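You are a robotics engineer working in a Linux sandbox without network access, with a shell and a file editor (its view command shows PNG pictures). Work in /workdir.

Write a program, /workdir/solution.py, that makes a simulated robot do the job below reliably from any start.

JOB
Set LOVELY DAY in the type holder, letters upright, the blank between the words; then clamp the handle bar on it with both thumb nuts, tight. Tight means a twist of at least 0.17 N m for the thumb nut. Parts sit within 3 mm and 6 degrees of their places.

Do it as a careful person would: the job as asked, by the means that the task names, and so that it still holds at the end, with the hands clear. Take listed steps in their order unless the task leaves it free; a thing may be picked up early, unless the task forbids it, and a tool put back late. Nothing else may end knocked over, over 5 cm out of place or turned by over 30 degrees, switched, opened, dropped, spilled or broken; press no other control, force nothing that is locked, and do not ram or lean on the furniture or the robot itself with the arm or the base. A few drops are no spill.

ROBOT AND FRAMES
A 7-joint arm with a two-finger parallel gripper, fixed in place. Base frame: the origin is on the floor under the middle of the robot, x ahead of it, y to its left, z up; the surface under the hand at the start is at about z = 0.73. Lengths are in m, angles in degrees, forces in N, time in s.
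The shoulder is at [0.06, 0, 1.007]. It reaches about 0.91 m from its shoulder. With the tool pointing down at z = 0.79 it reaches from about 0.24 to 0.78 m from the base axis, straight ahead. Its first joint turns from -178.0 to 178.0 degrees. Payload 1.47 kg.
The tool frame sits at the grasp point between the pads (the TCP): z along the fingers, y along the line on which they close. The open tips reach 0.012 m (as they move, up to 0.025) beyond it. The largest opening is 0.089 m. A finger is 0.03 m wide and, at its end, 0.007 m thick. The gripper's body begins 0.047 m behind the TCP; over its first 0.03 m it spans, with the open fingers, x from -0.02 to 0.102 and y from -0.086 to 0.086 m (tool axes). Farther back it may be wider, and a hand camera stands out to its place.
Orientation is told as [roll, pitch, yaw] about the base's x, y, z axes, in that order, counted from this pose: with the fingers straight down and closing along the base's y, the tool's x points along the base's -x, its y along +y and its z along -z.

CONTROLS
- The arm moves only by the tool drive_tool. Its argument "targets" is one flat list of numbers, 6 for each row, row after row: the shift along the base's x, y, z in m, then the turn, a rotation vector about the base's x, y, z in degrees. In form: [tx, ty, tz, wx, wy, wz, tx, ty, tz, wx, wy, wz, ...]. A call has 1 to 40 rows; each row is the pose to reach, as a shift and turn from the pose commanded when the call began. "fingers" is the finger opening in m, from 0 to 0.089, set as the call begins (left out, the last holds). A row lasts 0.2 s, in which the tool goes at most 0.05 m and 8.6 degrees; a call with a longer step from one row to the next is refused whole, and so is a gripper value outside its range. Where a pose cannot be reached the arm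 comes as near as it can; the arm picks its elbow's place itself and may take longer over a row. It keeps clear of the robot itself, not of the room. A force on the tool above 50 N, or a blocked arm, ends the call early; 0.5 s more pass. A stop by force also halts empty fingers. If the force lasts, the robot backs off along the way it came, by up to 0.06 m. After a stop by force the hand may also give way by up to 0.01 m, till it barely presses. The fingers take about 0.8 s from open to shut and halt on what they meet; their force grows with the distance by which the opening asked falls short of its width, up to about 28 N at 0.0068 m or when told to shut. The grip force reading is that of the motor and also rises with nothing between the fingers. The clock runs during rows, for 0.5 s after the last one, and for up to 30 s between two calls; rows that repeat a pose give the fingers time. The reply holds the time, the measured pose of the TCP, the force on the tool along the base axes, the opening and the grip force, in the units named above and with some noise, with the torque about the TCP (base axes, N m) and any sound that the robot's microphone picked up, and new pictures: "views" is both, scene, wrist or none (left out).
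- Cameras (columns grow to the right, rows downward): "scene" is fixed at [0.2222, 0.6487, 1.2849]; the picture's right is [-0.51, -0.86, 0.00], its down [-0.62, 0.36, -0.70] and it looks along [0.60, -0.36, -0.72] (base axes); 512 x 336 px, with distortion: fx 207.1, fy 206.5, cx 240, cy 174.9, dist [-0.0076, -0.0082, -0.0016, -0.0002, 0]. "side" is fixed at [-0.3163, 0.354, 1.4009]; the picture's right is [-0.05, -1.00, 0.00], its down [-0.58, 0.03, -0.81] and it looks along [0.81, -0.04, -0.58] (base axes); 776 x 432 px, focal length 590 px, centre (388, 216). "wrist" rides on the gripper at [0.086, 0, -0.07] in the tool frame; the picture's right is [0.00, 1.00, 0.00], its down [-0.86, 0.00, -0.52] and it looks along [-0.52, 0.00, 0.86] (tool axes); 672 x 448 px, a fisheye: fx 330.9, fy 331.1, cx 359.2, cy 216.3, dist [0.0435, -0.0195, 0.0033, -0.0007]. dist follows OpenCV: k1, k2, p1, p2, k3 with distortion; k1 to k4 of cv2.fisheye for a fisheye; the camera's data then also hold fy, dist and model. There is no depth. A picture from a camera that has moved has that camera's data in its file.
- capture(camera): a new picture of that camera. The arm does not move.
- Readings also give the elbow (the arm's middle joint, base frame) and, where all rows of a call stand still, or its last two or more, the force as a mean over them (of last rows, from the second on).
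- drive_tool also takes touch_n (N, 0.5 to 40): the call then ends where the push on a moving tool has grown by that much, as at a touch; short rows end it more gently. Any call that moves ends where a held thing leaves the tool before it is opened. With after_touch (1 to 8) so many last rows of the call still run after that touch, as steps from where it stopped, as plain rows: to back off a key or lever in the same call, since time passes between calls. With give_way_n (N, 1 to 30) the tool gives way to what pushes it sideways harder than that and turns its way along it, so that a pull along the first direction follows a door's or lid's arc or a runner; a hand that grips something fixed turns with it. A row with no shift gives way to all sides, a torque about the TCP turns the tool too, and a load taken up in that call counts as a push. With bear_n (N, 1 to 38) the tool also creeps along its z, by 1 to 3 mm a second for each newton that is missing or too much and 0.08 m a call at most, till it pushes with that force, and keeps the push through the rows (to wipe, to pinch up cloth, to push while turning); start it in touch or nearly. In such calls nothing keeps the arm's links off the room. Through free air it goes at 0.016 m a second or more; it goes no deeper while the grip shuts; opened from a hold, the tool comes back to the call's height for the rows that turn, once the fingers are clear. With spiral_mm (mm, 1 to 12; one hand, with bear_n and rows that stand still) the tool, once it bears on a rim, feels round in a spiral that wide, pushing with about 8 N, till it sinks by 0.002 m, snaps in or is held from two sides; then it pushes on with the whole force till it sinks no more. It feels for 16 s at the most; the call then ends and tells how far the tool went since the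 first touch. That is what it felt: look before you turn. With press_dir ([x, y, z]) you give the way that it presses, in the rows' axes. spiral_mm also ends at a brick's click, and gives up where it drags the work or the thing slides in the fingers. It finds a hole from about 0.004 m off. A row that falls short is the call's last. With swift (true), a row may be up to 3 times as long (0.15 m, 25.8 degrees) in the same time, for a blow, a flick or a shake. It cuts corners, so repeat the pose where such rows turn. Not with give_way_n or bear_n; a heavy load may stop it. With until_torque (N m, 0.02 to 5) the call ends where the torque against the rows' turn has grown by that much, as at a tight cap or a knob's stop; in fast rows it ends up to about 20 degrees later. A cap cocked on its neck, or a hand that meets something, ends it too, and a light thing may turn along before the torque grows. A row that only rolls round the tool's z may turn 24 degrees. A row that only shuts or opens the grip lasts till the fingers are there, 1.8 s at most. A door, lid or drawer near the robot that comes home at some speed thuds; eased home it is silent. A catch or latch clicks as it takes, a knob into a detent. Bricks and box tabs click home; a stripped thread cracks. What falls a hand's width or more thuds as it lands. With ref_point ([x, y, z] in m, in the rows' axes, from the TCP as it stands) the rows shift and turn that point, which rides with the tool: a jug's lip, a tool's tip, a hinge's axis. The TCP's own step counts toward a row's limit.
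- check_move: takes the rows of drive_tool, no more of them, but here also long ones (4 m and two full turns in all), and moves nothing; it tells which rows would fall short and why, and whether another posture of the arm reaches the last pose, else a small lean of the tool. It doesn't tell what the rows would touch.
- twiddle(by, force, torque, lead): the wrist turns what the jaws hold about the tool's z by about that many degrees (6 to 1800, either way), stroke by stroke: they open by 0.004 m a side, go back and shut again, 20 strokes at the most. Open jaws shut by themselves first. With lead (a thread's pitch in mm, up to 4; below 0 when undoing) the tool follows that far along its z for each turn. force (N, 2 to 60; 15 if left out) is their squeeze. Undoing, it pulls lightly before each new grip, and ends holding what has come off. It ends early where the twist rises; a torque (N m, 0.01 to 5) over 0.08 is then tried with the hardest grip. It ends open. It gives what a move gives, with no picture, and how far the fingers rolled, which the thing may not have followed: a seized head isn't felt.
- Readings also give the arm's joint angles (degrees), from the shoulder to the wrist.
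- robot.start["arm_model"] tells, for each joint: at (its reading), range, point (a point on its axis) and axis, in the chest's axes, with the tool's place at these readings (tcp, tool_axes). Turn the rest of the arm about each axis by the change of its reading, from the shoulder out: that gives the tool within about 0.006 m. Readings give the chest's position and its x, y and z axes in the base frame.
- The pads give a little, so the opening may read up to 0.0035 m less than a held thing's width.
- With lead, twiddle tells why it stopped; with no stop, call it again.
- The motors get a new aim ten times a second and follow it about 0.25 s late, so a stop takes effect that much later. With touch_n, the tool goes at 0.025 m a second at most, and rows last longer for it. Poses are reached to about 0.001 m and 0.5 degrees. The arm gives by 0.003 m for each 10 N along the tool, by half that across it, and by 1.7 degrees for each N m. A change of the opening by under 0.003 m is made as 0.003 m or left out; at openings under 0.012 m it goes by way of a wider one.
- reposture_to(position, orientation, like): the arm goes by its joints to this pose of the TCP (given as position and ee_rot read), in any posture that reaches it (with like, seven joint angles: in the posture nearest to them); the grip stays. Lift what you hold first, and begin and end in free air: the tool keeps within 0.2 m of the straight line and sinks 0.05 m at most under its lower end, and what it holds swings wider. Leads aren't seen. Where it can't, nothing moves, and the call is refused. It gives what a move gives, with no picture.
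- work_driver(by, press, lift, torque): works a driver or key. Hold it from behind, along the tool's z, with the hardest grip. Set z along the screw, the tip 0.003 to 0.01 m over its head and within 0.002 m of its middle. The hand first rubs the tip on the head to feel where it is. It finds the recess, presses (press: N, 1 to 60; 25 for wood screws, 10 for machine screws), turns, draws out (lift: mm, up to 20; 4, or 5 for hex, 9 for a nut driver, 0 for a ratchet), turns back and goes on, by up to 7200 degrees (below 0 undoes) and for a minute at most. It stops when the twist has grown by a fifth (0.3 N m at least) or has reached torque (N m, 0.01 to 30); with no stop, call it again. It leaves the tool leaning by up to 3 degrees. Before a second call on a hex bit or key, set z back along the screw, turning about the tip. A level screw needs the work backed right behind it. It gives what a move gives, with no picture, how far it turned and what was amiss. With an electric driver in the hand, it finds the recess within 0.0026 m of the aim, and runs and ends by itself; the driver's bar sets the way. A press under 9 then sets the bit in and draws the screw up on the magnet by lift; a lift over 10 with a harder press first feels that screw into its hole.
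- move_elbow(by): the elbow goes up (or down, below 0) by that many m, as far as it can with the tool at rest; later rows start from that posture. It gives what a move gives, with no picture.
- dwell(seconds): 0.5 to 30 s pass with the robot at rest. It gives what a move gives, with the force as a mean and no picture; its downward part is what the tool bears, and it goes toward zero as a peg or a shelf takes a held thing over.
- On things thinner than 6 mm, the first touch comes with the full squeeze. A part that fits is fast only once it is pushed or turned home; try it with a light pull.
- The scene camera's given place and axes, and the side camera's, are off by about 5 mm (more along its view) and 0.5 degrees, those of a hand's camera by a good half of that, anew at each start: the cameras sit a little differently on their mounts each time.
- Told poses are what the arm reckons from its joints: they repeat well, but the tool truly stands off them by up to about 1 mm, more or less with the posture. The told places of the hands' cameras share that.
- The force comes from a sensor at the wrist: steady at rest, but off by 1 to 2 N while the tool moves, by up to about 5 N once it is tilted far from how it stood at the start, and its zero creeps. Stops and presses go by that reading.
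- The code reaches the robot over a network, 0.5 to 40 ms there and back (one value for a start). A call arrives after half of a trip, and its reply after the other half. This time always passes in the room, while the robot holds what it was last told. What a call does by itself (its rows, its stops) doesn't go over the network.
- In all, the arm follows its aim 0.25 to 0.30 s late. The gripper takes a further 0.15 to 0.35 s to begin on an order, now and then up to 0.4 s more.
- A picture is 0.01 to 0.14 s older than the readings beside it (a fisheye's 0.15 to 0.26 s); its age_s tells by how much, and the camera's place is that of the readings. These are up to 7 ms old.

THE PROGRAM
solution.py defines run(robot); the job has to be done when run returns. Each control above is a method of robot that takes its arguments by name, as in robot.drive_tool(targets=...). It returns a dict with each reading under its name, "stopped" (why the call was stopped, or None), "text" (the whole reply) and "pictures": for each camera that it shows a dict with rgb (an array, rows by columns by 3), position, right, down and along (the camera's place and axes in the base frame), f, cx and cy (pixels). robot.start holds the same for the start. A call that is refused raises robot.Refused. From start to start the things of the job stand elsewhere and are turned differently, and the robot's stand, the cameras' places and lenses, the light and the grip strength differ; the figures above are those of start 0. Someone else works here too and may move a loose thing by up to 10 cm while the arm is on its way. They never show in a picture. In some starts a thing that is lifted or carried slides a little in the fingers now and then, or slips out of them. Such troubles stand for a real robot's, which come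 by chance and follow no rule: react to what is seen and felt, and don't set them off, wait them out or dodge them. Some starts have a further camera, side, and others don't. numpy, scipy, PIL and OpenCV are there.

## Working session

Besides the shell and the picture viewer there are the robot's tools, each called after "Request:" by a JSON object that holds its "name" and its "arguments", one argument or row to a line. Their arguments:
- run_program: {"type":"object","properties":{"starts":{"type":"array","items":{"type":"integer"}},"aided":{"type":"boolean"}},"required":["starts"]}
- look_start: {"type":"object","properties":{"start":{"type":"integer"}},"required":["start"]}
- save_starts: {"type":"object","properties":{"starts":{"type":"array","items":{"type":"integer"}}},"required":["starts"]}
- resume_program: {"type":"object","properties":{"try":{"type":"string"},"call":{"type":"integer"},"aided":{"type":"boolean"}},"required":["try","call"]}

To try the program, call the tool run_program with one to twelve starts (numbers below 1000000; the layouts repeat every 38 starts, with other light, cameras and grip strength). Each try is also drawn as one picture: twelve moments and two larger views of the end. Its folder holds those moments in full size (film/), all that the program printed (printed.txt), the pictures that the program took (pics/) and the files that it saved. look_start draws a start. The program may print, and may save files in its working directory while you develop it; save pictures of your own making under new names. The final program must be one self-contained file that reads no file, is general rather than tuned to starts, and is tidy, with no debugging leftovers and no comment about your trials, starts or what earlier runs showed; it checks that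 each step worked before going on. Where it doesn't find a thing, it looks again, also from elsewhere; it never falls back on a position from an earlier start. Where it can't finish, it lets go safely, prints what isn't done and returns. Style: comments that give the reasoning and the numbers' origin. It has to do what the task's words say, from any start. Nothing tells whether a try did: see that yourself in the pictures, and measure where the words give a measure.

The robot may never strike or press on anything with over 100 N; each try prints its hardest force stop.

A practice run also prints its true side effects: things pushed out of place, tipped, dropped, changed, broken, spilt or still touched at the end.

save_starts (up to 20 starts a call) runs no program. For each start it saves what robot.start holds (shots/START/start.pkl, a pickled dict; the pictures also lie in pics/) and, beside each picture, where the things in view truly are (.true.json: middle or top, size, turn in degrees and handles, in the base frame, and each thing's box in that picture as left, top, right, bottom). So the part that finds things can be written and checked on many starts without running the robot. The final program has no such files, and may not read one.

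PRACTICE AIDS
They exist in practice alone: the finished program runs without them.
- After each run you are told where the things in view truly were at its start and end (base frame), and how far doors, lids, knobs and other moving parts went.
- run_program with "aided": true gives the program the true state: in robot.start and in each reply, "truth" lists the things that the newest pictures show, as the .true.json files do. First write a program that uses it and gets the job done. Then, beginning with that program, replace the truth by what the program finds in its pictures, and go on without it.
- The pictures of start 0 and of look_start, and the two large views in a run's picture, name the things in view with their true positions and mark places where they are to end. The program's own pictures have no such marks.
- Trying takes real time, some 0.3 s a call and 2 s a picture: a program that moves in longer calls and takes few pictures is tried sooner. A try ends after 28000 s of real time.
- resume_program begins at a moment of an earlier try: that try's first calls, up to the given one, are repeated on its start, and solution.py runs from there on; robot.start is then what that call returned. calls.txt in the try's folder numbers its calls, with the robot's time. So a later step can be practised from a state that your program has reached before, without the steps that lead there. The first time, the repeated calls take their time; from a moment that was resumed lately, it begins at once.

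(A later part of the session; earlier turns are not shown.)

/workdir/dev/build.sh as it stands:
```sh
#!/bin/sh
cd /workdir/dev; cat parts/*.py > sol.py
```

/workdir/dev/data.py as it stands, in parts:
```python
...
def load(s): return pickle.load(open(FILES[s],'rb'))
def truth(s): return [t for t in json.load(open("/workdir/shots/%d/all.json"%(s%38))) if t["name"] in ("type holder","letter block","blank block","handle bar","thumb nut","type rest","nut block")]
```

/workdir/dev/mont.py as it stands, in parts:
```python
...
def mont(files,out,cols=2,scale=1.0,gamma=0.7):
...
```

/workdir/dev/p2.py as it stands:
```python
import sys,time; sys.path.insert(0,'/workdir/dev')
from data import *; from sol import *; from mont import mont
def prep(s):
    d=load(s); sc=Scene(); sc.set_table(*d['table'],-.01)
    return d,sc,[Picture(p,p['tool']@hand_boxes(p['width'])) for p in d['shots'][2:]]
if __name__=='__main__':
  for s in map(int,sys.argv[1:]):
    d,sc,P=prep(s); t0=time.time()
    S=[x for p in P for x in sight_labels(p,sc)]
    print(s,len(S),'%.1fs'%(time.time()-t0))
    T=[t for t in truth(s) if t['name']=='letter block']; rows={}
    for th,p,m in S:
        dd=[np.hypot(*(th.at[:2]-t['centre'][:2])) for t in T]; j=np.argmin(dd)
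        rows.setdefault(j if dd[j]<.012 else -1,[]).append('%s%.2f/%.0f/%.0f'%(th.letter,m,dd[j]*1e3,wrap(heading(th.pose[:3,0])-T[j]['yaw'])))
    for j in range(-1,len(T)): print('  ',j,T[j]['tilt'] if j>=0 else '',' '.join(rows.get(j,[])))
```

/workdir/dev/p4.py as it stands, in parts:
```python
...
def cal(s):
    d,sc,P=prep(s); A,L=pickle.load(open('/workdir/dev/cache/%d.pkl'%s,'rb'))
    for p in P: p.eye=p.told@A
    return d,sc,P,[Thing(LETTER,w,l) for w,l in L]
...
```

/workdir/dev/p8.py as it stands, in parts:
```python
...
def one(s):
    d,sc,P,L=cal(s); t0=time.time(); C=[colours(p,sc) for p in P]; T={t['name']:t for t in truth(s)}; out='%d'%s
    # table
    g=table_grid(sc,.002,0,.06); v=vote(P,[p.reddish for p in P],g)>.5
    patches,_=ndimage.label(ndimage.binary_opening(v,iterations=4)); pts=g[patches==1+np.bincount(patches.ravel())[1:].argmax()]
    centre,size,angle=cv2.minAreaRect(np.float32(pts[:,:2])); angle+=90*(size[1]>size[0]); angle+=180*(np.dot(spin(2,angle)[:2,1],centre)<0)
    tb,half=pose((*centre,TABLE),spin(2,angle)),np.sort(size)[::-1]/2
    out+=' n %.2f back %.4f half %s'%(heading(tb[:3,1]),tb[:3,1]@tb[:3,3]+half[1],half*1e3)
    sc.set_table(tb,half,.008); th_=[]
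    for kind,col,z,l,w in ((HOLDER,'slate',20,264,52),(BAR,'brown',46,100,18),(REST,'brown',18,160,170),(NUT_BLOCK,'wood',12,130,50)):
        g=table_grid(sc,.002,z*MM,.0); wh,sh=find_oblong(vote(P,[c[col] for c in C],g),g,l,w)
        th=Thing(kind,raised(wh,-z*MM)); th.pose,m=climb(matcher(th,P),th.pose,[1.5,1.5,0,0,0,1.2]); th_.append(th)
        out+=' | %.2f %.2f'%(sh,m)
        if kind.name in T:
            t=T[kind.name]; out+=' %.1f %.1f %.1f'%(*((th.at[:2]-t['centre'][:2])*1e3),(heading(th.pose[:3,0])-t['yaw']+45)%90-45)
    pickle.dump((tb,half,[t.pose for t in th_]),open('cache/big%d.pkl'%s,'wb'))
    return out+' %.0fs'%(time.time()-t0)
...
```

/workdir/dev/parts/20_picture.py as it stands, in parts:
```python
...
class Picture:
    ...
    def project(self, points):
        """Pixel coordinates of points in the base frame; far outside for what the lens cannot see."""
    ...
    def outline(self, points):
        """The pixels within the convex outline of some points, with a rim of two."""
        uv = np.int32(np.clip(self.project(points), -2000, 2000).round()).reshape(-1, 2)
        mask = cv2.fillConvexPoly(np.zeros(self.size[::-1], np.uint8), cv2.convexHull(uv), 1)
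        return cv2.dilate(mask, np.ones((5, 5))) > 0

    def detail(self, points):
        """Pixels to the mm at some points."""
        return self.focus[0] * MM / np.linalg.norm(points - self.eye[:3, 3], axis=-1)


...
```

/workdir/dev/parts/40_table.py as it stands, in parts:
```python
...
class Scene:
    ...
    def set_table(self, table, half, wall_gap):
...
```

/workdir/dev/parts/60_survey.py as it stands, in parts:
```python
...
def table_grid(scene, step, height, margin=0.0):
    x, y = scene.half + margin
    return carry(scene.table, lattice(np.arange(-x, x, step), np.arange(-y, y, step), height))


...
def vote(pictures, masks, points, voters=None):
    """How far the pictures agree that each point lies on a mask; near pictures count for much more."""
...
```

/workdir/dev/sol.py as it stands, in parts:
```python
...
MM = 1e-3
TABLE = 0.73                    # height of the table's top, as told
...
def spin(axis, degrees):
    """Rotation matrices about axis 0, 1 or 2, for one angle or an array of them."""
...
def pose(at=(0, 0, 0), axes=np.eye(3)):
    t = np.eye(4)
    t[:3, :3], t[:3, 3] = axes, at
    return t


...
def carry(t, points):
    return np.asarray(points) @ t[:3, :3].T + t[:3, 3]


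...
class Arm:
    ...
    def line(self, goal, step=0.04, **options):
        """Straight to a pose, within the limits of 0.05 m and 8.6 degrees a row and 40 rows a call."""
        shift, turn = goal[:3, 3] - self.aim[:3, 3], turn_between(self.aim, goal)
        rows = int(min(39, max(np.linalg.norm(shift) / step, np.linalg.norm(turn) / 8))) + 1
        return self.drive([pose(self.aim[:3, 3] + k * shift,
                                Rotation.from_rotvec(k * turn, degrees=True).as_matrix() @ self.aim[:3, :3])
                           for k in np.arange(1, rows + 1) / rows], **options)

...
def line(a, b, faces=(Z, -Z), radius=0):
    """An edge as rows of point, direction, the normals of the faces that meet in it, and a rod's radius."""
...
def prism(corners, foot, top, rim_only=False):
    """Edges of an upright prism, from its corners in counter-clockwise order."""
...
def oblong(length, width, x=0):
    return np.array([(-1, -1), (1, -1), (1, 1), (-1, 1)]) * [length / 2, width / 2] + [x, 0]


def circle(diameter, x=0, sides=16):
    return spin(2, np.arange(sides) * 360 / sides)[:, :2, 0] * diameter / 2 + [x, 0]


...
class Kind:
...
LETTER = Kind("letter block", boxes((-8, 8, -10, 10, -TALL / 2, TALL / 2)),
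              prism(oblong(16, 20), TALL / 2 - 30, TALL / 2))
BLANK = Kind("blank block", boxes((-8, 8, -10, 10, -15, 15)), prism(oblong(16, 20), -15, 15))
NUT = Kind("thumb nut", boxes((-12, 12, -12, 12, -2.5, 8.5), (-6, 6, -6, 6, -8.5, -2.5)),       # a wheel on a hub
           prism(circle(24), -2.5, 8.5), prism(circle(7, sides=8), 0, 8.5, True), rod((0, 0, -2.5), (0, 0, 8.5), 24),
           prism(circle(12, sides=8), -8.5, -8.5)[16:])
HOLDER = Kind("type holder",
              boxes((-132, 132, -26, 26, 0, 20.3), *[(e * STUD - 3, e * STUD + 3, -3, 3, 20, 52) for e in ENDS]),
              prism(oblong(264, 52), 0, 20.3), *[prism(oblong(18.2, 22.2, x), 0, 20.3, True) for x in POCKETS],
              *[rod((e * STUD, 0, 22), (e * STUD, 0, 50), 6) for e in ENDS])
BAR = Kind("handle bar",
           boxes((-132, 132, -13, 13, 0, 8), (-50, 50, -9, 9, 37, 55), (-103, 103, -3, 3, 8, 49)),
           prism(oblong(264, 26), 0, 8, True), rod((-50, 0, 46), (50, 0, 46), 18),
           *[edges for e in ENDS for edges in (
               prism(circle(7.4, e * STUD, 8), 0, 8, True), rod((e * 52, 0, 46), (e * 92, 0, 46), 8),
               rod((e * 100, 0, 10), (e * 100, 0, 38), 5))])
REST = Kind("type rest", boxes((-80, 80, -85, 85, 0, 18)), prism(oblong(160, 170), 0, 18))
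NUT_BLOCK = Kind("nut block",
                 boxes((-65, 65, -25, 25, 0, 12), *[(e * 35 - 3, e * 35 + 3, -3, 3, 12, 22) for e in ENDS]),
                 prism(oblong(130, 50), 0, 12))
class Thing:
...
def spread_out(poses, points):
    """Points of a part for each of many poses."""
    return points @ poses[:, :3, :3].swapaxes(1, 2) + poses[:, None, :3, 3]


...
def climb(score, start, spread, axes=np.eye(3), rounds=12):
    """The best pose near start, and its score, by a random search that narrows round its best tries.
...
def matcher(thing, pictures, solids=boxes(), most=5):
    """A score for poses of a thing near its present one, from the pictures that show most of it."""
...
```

```bash
cd /workdir/dev; export OMP_NUM_THREADS=1 OPENBLAS_NUM_THREADS=1
python3 - <<'E'
import json,numpy as np
W=json.load(open('walls.json'))
for s in range(0,38,3):
    for t in json.load(open('../shots/%d/all.json'%s)):
        if 'switch' in t['name']:
            n=np.radians(W[str(s)][0]); print(s,round(t['centre'][0]*np.cos(n)+t['centre'][1]*np.sin(n),4),round(t['pivot'][0]*np.cos(n)+t['pivot'][1]*np.sin(n),4),end=' | ')
E
python3 - <<'E'
p='/workdir/dev/parts/60_survey.py'; s=open(p).read()
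s+='''def voters(pictures, scene, known):
    """For each picture, the pixels that have the table behind them and show no known thing of a telling colour."""
    rim = table_grid(scene, 20 * MM, 0, -0.003)
    out = []
    for picture in pictures:
        mask = picture.outline(rim[picture.detail(rim) > 0]) & ~picture.masks["white"]
        for thing in known:
            if thing.kind in (LETTER, BLANK, NUT, NUT_BLOCK):
                mask &= ~picture.outline(carry(thing.pose, thing.kind.edges[:, :3]))
        out.append(mask)
    return out


'''
open(p,'w').write(s)
E
sh build.sh
cat > p10.py <<'E'
from p4 import *
def big(s):
    d,sc,P,L=cal(s); tb,half,ws=pickle.load(open('cache/big%d.pkl'%s,'rb')); sc.set_table(tb,half,.014)
    return d,sc,P,L+[Thing(k,w) for k,w in zip((HOLDER,BAR,REST,NUT_BLOCK),ws)]
if __name__=='__main__':
  ims=[]
  for s in map(int,sys.argv[1:]):
    d,sc,P,K=big(s); V=[]
    for p in P:
        g=table_grid(sc,.004,0,-.003); uv=np.int32(p.project(g).round()); ok=(abs(uv-p.size/2)<p.size/2).all(-1)
        m=np.zeros(p.size[::-1],np.uint8); m[uv[ok][:,1],uv[ok][:,0]]=1; m=cv2.morphologyEx(m,cv2.MORPH_CLOSE,np.ones((11,11)))>0
        m&=~p.masks['white']
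        for t in K:
            if t.kind in (LETTER,NUT_BLOCK): m&=~(p.outline(carry(t.pose,t.kind.edges[:,:3]))&~p.masks['brass'])
        V.append(m)
    for z in (8,20,30):
        g=table_grid(sc,.002,z*MM)
        ims.append(np.uint8(np.dstack([vote(P,[p.masks[c] for p in P],g,V) for c in ('brass','wood','rubber')])[::-1]*255))
  mont(ims,'../pics/a.png',3,1,1)
E
sed -i 's/C=\[colours(p,sc) for p in P\]/C=[p.masks for p in P]/; s/\[p.reddish for p in P\]/[p.masks["table"] for p in P]/' p8.py; python3 p8.py | awk '{print $1,$3,$5,$7,$8,$10,$11}' | tr '\n' ';'; python3 p10.py 47 48 53 71 62
```

```text
3 0.686 0.687 | 38 45.00 0.7826 [542. 209.] 0.80 0.60;39 45.19 0.7832 [541.58 209.14] 0.83 0.63;40 45.00 0.7819 [541. 209.] 0.79 0.64;41 0.16 0.6836 [541.92 210.04] 0.82 0.61;42 90.00 0.6830 [542. 210.] 0.80 0.60;43 45.00 0.8346 [541. 210.] 0.79 0.64;44 45.09 0.7352 [542.94 210.18] 0.79 0.62;45 -0.00 0.6850 [543. 210.] 0.79 0.59;46 45.00 0.7846 [543. 210.] 0.79 0.62;47 45.00 0.7839 [542. 209.] 0.79 0.65;48 45.00 0.8321 [543. 209.] 0.76 0.63;49 45.00 0.7336 [543. 210.] 0.80 0.63;50 45.00 0.7831 [541. 209.] 0.82 0.61;51 45.00 0.8346 [542. 210.] 0.82 0.58;52 45.10 0.7845 [541.24 209.52] 0.80 0.64;53 45.00 0.7831 [542. 209.] 0.84 0.61;58 -0.00 0.6830 [541. 210.] 0.79 0.63;59 45.00 0.7836 [542. 209.] 0.79 0.60;62 0.29 0.6855 [543. 211.] 0.76 0.58;63 45.00 0.7856 [543. 210.] 0.77 0.60;64 45.00 0.7836 [542. 209.] 0.79 0.63;68 45.00 0.7842 [542. 210.] 0.80 0.59;70 45.00 0.7316 [543. 209.] 0.80 0.57;71 45.00 0.8346 [542. 210.] 0.81 0.61;73 45.10 0.8326 [541.44 209.56] 0.78 0.64;74 45.00 0.7333 [542. 209.] 0.81 0.62;76 45.14 0.7846 [542.67 209.81] 0.77 0.59;
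```

View /workdir/pics/a.png

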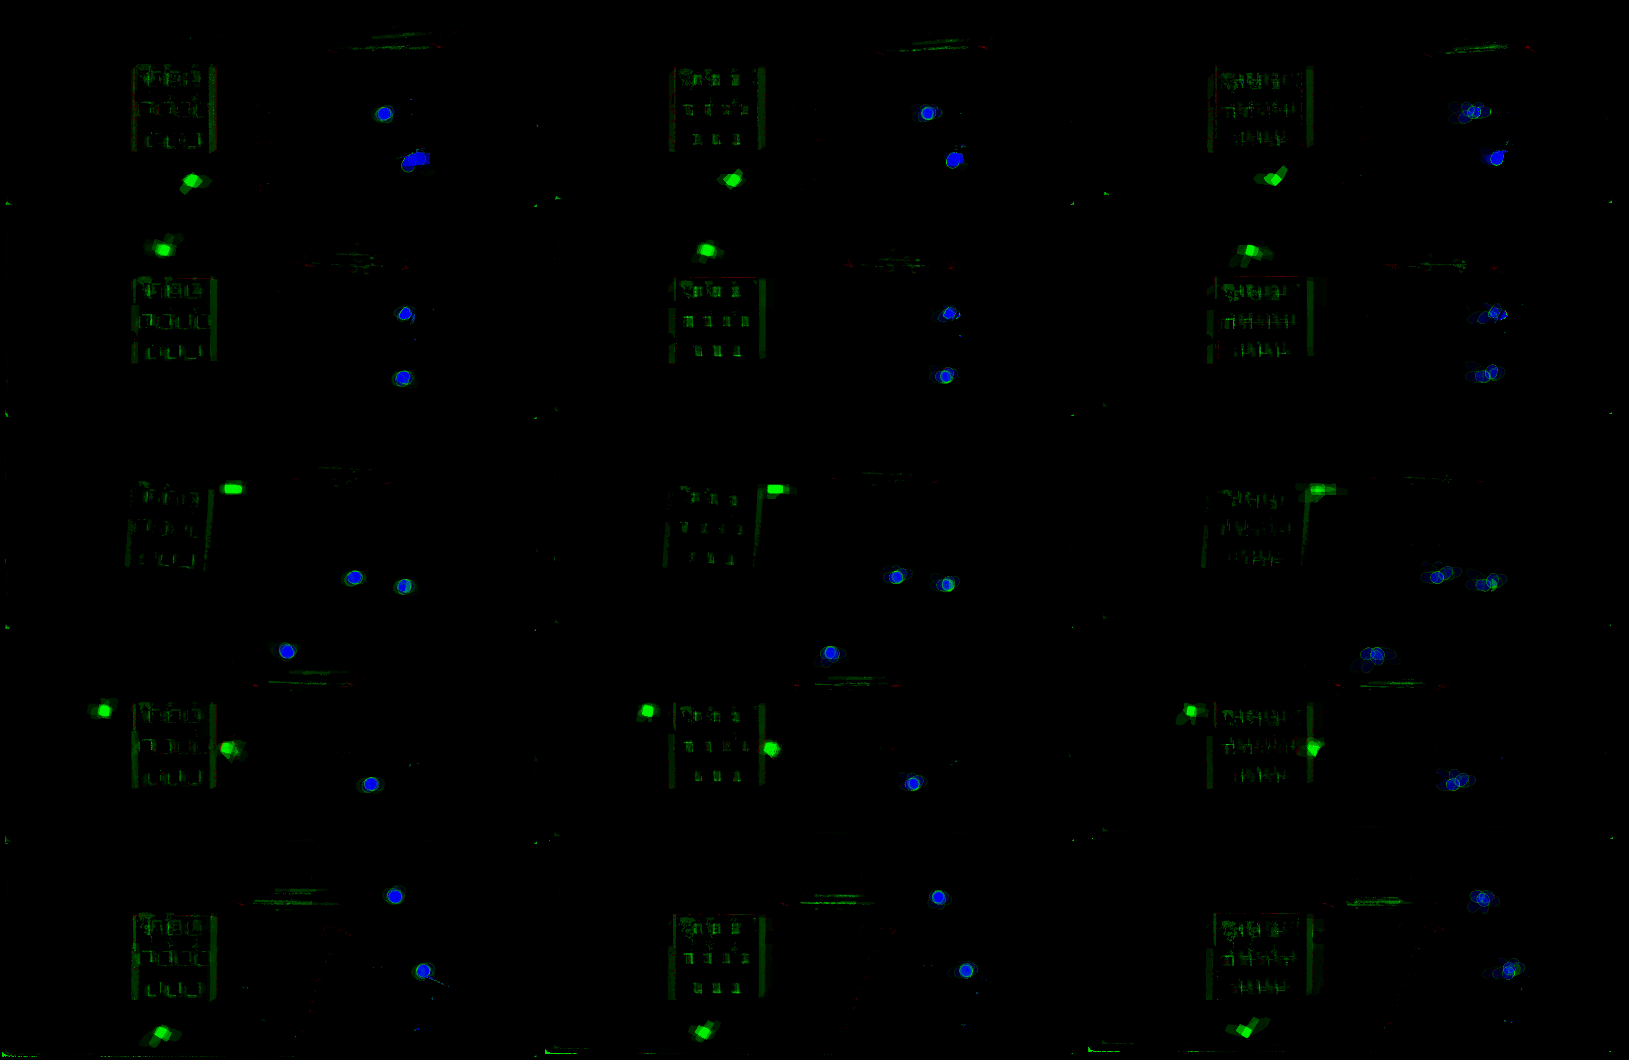

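```bash
cd /workdir/dev; export OMP_NUM_THREADS=1 OPENBLAS_NUM_THREADS=1
python3 - <<'E'
p='/workdir/dev/parts/60_survey.py'; s=open(p).read()
s=s[:s.index('def voters')]
s+='''ATTITUDES = np.array([np.eye(3), spin(0, 180), spin(0, 90), spin(1, 90)])    # on either end, on either side


def fit_loose(kind, seed, pictures, masks, solids):
    """A nut or a block's wood near a seed, in any attitude, and its match. Many poses are drawn by lot;
    those that lie best within the outlines in all pictures are judged by their edges and improved."""
    steps = np.arange(-30, 31, 2) * MM
    hull = vote(pictures, masks, seed + np.stack(np.meshgrid(steps, steps, steps, indexing="ij"), 3))
    dice, count, fits = np.random.default_rng(0), 20000, []
    for leaning in (False, True):
        tries = np.tile(np.eye(4), (count, 1, 1))
        tries[:, :3, 3] = seed + dice.normal(0, [3, 3, 5], (count, 3)) * MM
        tries[:, :3, :3] = (Rotation.random(count, dice).as_matrix() if leaning else
                            spin(2, dice.uniform(0, 360, count)) @ dice.choice(ATTITUDES, count))
        points = spread_out(tries, 0.93 * kind.edges[::4, :3])
        inside = ndimage.map_coordinates(hull, ((points - seed) / MM / 2 + 15).T, order=0).mean(0)
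        tries = tries[np.argsort((points[..., 2].min(1) < TABLE - MM) - inside)[:1000]]
        score = matcher(Thing(kind, pose(seed)), pictures, solids)
        spread = [1, 1, 1, 5 * leaning, 5 * leaning, 5]
        rough = [climb(score, t, spread, rounds=5) for t in tries[np.argsort(-score(tries))[:6]]]
        fits.append(climb(score, max(rough, key=lambda fit: fit[1])[0], np.multiply(spread, 0.5)))
    return fits


'''
open(p,'w').write(s)
E
sh build.sh
cat > p11.py <<'E'
from p10 import *
np.set_printoptions(precision=1,suppress=True,linewidth=200)
def one(s):
    d,sc,P,K=big(s); out='%d'%s; T=[t for t in truth(s) if t['name'] in('thumb nut','blank block') or t['tilt']]
    for t in T:
        t0=time.time(); nut=t['name']=='thumb nut'
        M=[p.masks['brass'] if nut else p.masks['wood']|p.masks['rubber']|p.masks['white'] for p in P]
        seed=np.array(t['centre'])+np.random.default_rng(s).normal(0,[2,2,3])*MM
        f=fit_loose(NUT if nut else BLANK,seed,P,M,np.concatenate([k.solids for k in K]))
        out+='\n   %s %d'%(t['name'][:3],t['tilt'])
        for w,m in f: out+=' | %.2f %s tilt %.0f'%(m,(w[:3,3]-t['centre'])*1e3,np.degrees(np.arccos(np.clip(w[2,2],-1,1))))
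        out+=' %.1fs'%(time.time()-t0)
    return out
if __name__=='__main__':
    with mp.Pool(2) as p:
        for r in p.imap(one,[int(a) for a in sys.argv[1:]] or sorted(FILES)): print(r)
E
python3 p11.py 45 47 48 53 71 62 70 58
```

```text
45
   let 90 | 0.57 [-1.2  0.9  0.3] tilt 90 | 0.57 [-1.2  0.9 -0. ] tilt 91 1.3s
   bla 0 | 0.54 [ 0.9  0.3 -0.7] tilt 0 | 0.54 [ 0.9  0.3 -0.7] tilt 0 1.6s
   let 90 | 0.57 [-0.8  1.8 -0.3] tilt 90 | 0.58 [-0.4  1.7 -0.2] tilt 94 1.5s
   thu 0 | 0.66 [ 0.  -1.3  0.3] tilt 0 | 0.67 [-0.6 -1.9  0.2] tilt 7 2.3s
   thu 0 | 0.65 [ 0.4 -1.  -0.1] tilt 0 | 0.65 [-1.1 -1.   0.3] tilt 11 2.2s
47
   bla 0 | 0.58 [ 0.4  0.6 -0.2] tilt 0 | 0.58 [ 0.5  0.5 -0.2] tilt 0 1.2s
   thu 0 | 0.69 [0.4 0.  0.4] tilt 0 | 0.69 [ 0.4 -0.4  0.4] tilt 3 2.1s
   thu 0 | 0.72 [1.  0.2 0.8] tilt 0 | 0.72 [ 0.7 -0.1  0.7] tilt 4 3.2s
48
   bla 0 | 0.53 [-0.5 -0.3 -0.1] tilt 180 | 0.53 [-0.6 -0.4 -0.2] tilt 179 1.7s
   thu 0 | 0.66 [ 0.  -0.4  0.4] tilt 0 | 0.67 [-0.3 -1.9  0.7] tilt 11 3.2s
   thu 90 | 0.55 [-0.6 -0.3 -0.3] tilt 90 | 0.56 [-1.   0.2 -0.4] tilt 85 3.3s
53
   bla 90 | 0.53 [-0.5 -0.   0.7] tilt 90 | 0.54 [-0.7 -1.   0.7] tilt 93 1.7s
   thu 0 | 0.65 [-0.7 -0.8 -0.3] tilt 0 | 0.67 [-1.5 -1.  -0. ] tilt 8 2.9s
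   thu 0 | 0.63 [-0.4 -1.  -0.5] tilt 0 | 0.65 [-1.3 -0.6 -0.6] tilt 7 3.2s
71
   bla 0 | 0.51 [ 0.1 -0.2 -0.4] tilt 0 | 0.51 [ 0.2 -0.1 -0.5] tilt 179 1.9s
   let 46 | 0.45 [ 1.2 -0.7  0.7] tilt 90 | 0.64 [ 0.6 -1.1  1.1] tilt 134 2.0s
   thu 0 | 0.67 [0.3 0.2 0.7] tilt 0 | 0.68 [-0.2  0.1  0.9] tilt 6 3.3s
   thu 0 | 0.56 [-0.4  0.3 -0.4] tilt 0 | 0.56 [ 0.1  0.3 -0.5] tilt 4 3.0s
62
   bla 0 | 0.54 [ 0.7 -0.2  0.4] tilt 0 | 0.54 [ 0.7 -0.1  0.4] tilt 1 1.4s
   thu 0 | 0.65 [-0.3 -0.9  0.8] tilt 0 | 0.66 [ 1.  -1.4  0.3] tilt 8 3.5s
   thu 0 | 0.64 [ 0.3 -0.4  0.6] tilt 0 | 0.63 [-0.1 -0.1  0.7] tilt 3 3.3s
70
   bla 0 | 0.56 [ 0.2 -0.5  0.7] tilt 180 | 0.56 [ 0.3 -0.7  0.7] tilt 178 1.3s
   thu 0 | 0.61 [-1.2 -0.1  0.5] tilt 0 | 0.62 [-2.   0.4  0.3] tilt 6 2.3s
   thu 0 | 0.63 [-0.2 -0.4  1.2] tilt 0 | 0.65 [-0.7 -1.6  1.2] tilt 10 3.2s
58
   bla 0 | 0.53 [-0.9  1.4  0.2] tilt 180 | 0.53 [-0.8  1.4  0.2] tilt 1 1.8s
   let 90 | 0.64 [ 0.7  0.8 -0.4] tilt 90 | 0.65 [ 0.7  0.9 -0.5] tilt 90 1.8s
   thu 0 | 0.65 [-0.6  0.7 -0.1] tilt 0 | 0.66 [-2.   0.1  0. ] tilt 10 2.7s
   thu 0 | 0.70 [-0.4  0.9  0.1] tilt 0 | 0.70 [-0.5  0.9  0.2] tilt 1 1.9s
```

```bash
cd /workdir/dev; export OMP_NUM_THREADS=1 OPENBLAS_NUM_THREADS=1
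cat > p12.py <<'E'
from p10 import *
np.set_printoptions(precision=2,suppress=True,linewidth=200)
def one(s):
    d,sc,P,K=big(s); out=[]
    for t in truth(s):
        if t['name']!='thumb nut' or t['tilt']: continue
        z=TABLE+.0085+(.012 if t['centre'][2]>.745 else 0)
        th=Thing(Kind('n',NUT.solids,prism(circle(24),0,8.5,True),prism(circle(7,sides=8),0,8.5,True)),pose((*t['centre'][:2],z)))
        th.pose,_=climb(matcher(th,P),th.pose,[1,1,0,0,0,0])
        f=lambda e:matcher(Thing(Kind('n',NUT.solids,e),th.pose),P)(th.pose[None])[0]
        out.append(np.r_[[f(prism(circle(D,sides=32),0,8.5,True)) for D in np.arange(22.5,26.1,.5)],[f(prism(circle(24),h,h)[32:]) for h in np.arange(-6,1.1,1)],[f(prism(circle(D),0,8.5,True)) for D in np.arange(5,8.6,.5)]])
    return out
with mp.Pool(2) as p: R=np.mean(sum(p.map(one,sorted(FILES)[:16]),[]),0)
print('dia 22.5..26',R[:8]*100,'\nfoot -6..1',R[8:16]*100,'\nbore 5..8.5',R[16:]*100)
def two(s):
    d,sc,P,K=big(s); b=K[-3]; h=K[-4]; nb=K[-1]
    def f(e,w): return matcher(Thing(Kind('n',NUT.solids,e),w),P)(w[None])[0]
    return np.r_[[f(rod((-48,0,z),(48,0,z),18),b.pose) for z in np.arange(43,49.1,1)],[f(np.vstack([rod((e*55,0,46),(e*85,0,46),D) for e in ENDS]),b.pose) for D in np.arange(5,11.1,1)],[f(prism(oblong(264,26),0,z,True),b.pose) for z in np.arange(3,9.1,1)],[f(np.vstack([line((e*x,-7,51),(e*x,7,51)) for e in ENDS]),b.pose) for x in np.arange(47,53.1,1)],[f(np.vstack([prism(circle(6,e*x,8),0,22,True) for e in ENDS]),nb.pose) for x in np.arange(29,42,2)],[f(np.vstack([rod((e*x,0,12),(e*x,0,36),5) for e in ENDS]),b.pose) for x in np.arange(97,103.1,1)]]
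with mp.Pool(2) as p: R=np.mean(p.map(two,sorted(FILES)[:16]),0).reshape(-1,7)*100
for n,r in zip(('grip z 43..49','rod dia 5..11','plate z 3..9','grip end 47..53','peg 29..41','post 97..103'),R): print(n,r)
E
python3 p12.py
```

```text
dia 22.5..26 [65.94 68.97 71.16 72.58 73.31 73.4  72.88 71.7 ] 
foot -6..1 [46.48 48.11 49.12 49.37 48.64 47.3  45.78 44.94] 
bore 5..8.5 [77.44 78.84 79.71 80.11 80.07 79.58 78.63 77.14]
grip z 43..49 [41.25 45.79 48.32 48.12 46.22 43.04 38.92]
rod dia 5..11 [67.08 59.41 50.8  42.74 34.37 27.4  23.12]
plate z 3..9 [32.05 34.74 38.53 42.   44.02 44.2  42.49]
grip end 47..53 [19.26 23.7  30.13 37.03 41.87 40.17 35.18]
peg 29..41 [32.12 33.53 39.86 50.88 37.06 30.73 27.58]
post 97..103 [46.19 50.58 55.39 58.27 56.75 51.53 45.4 ]
```

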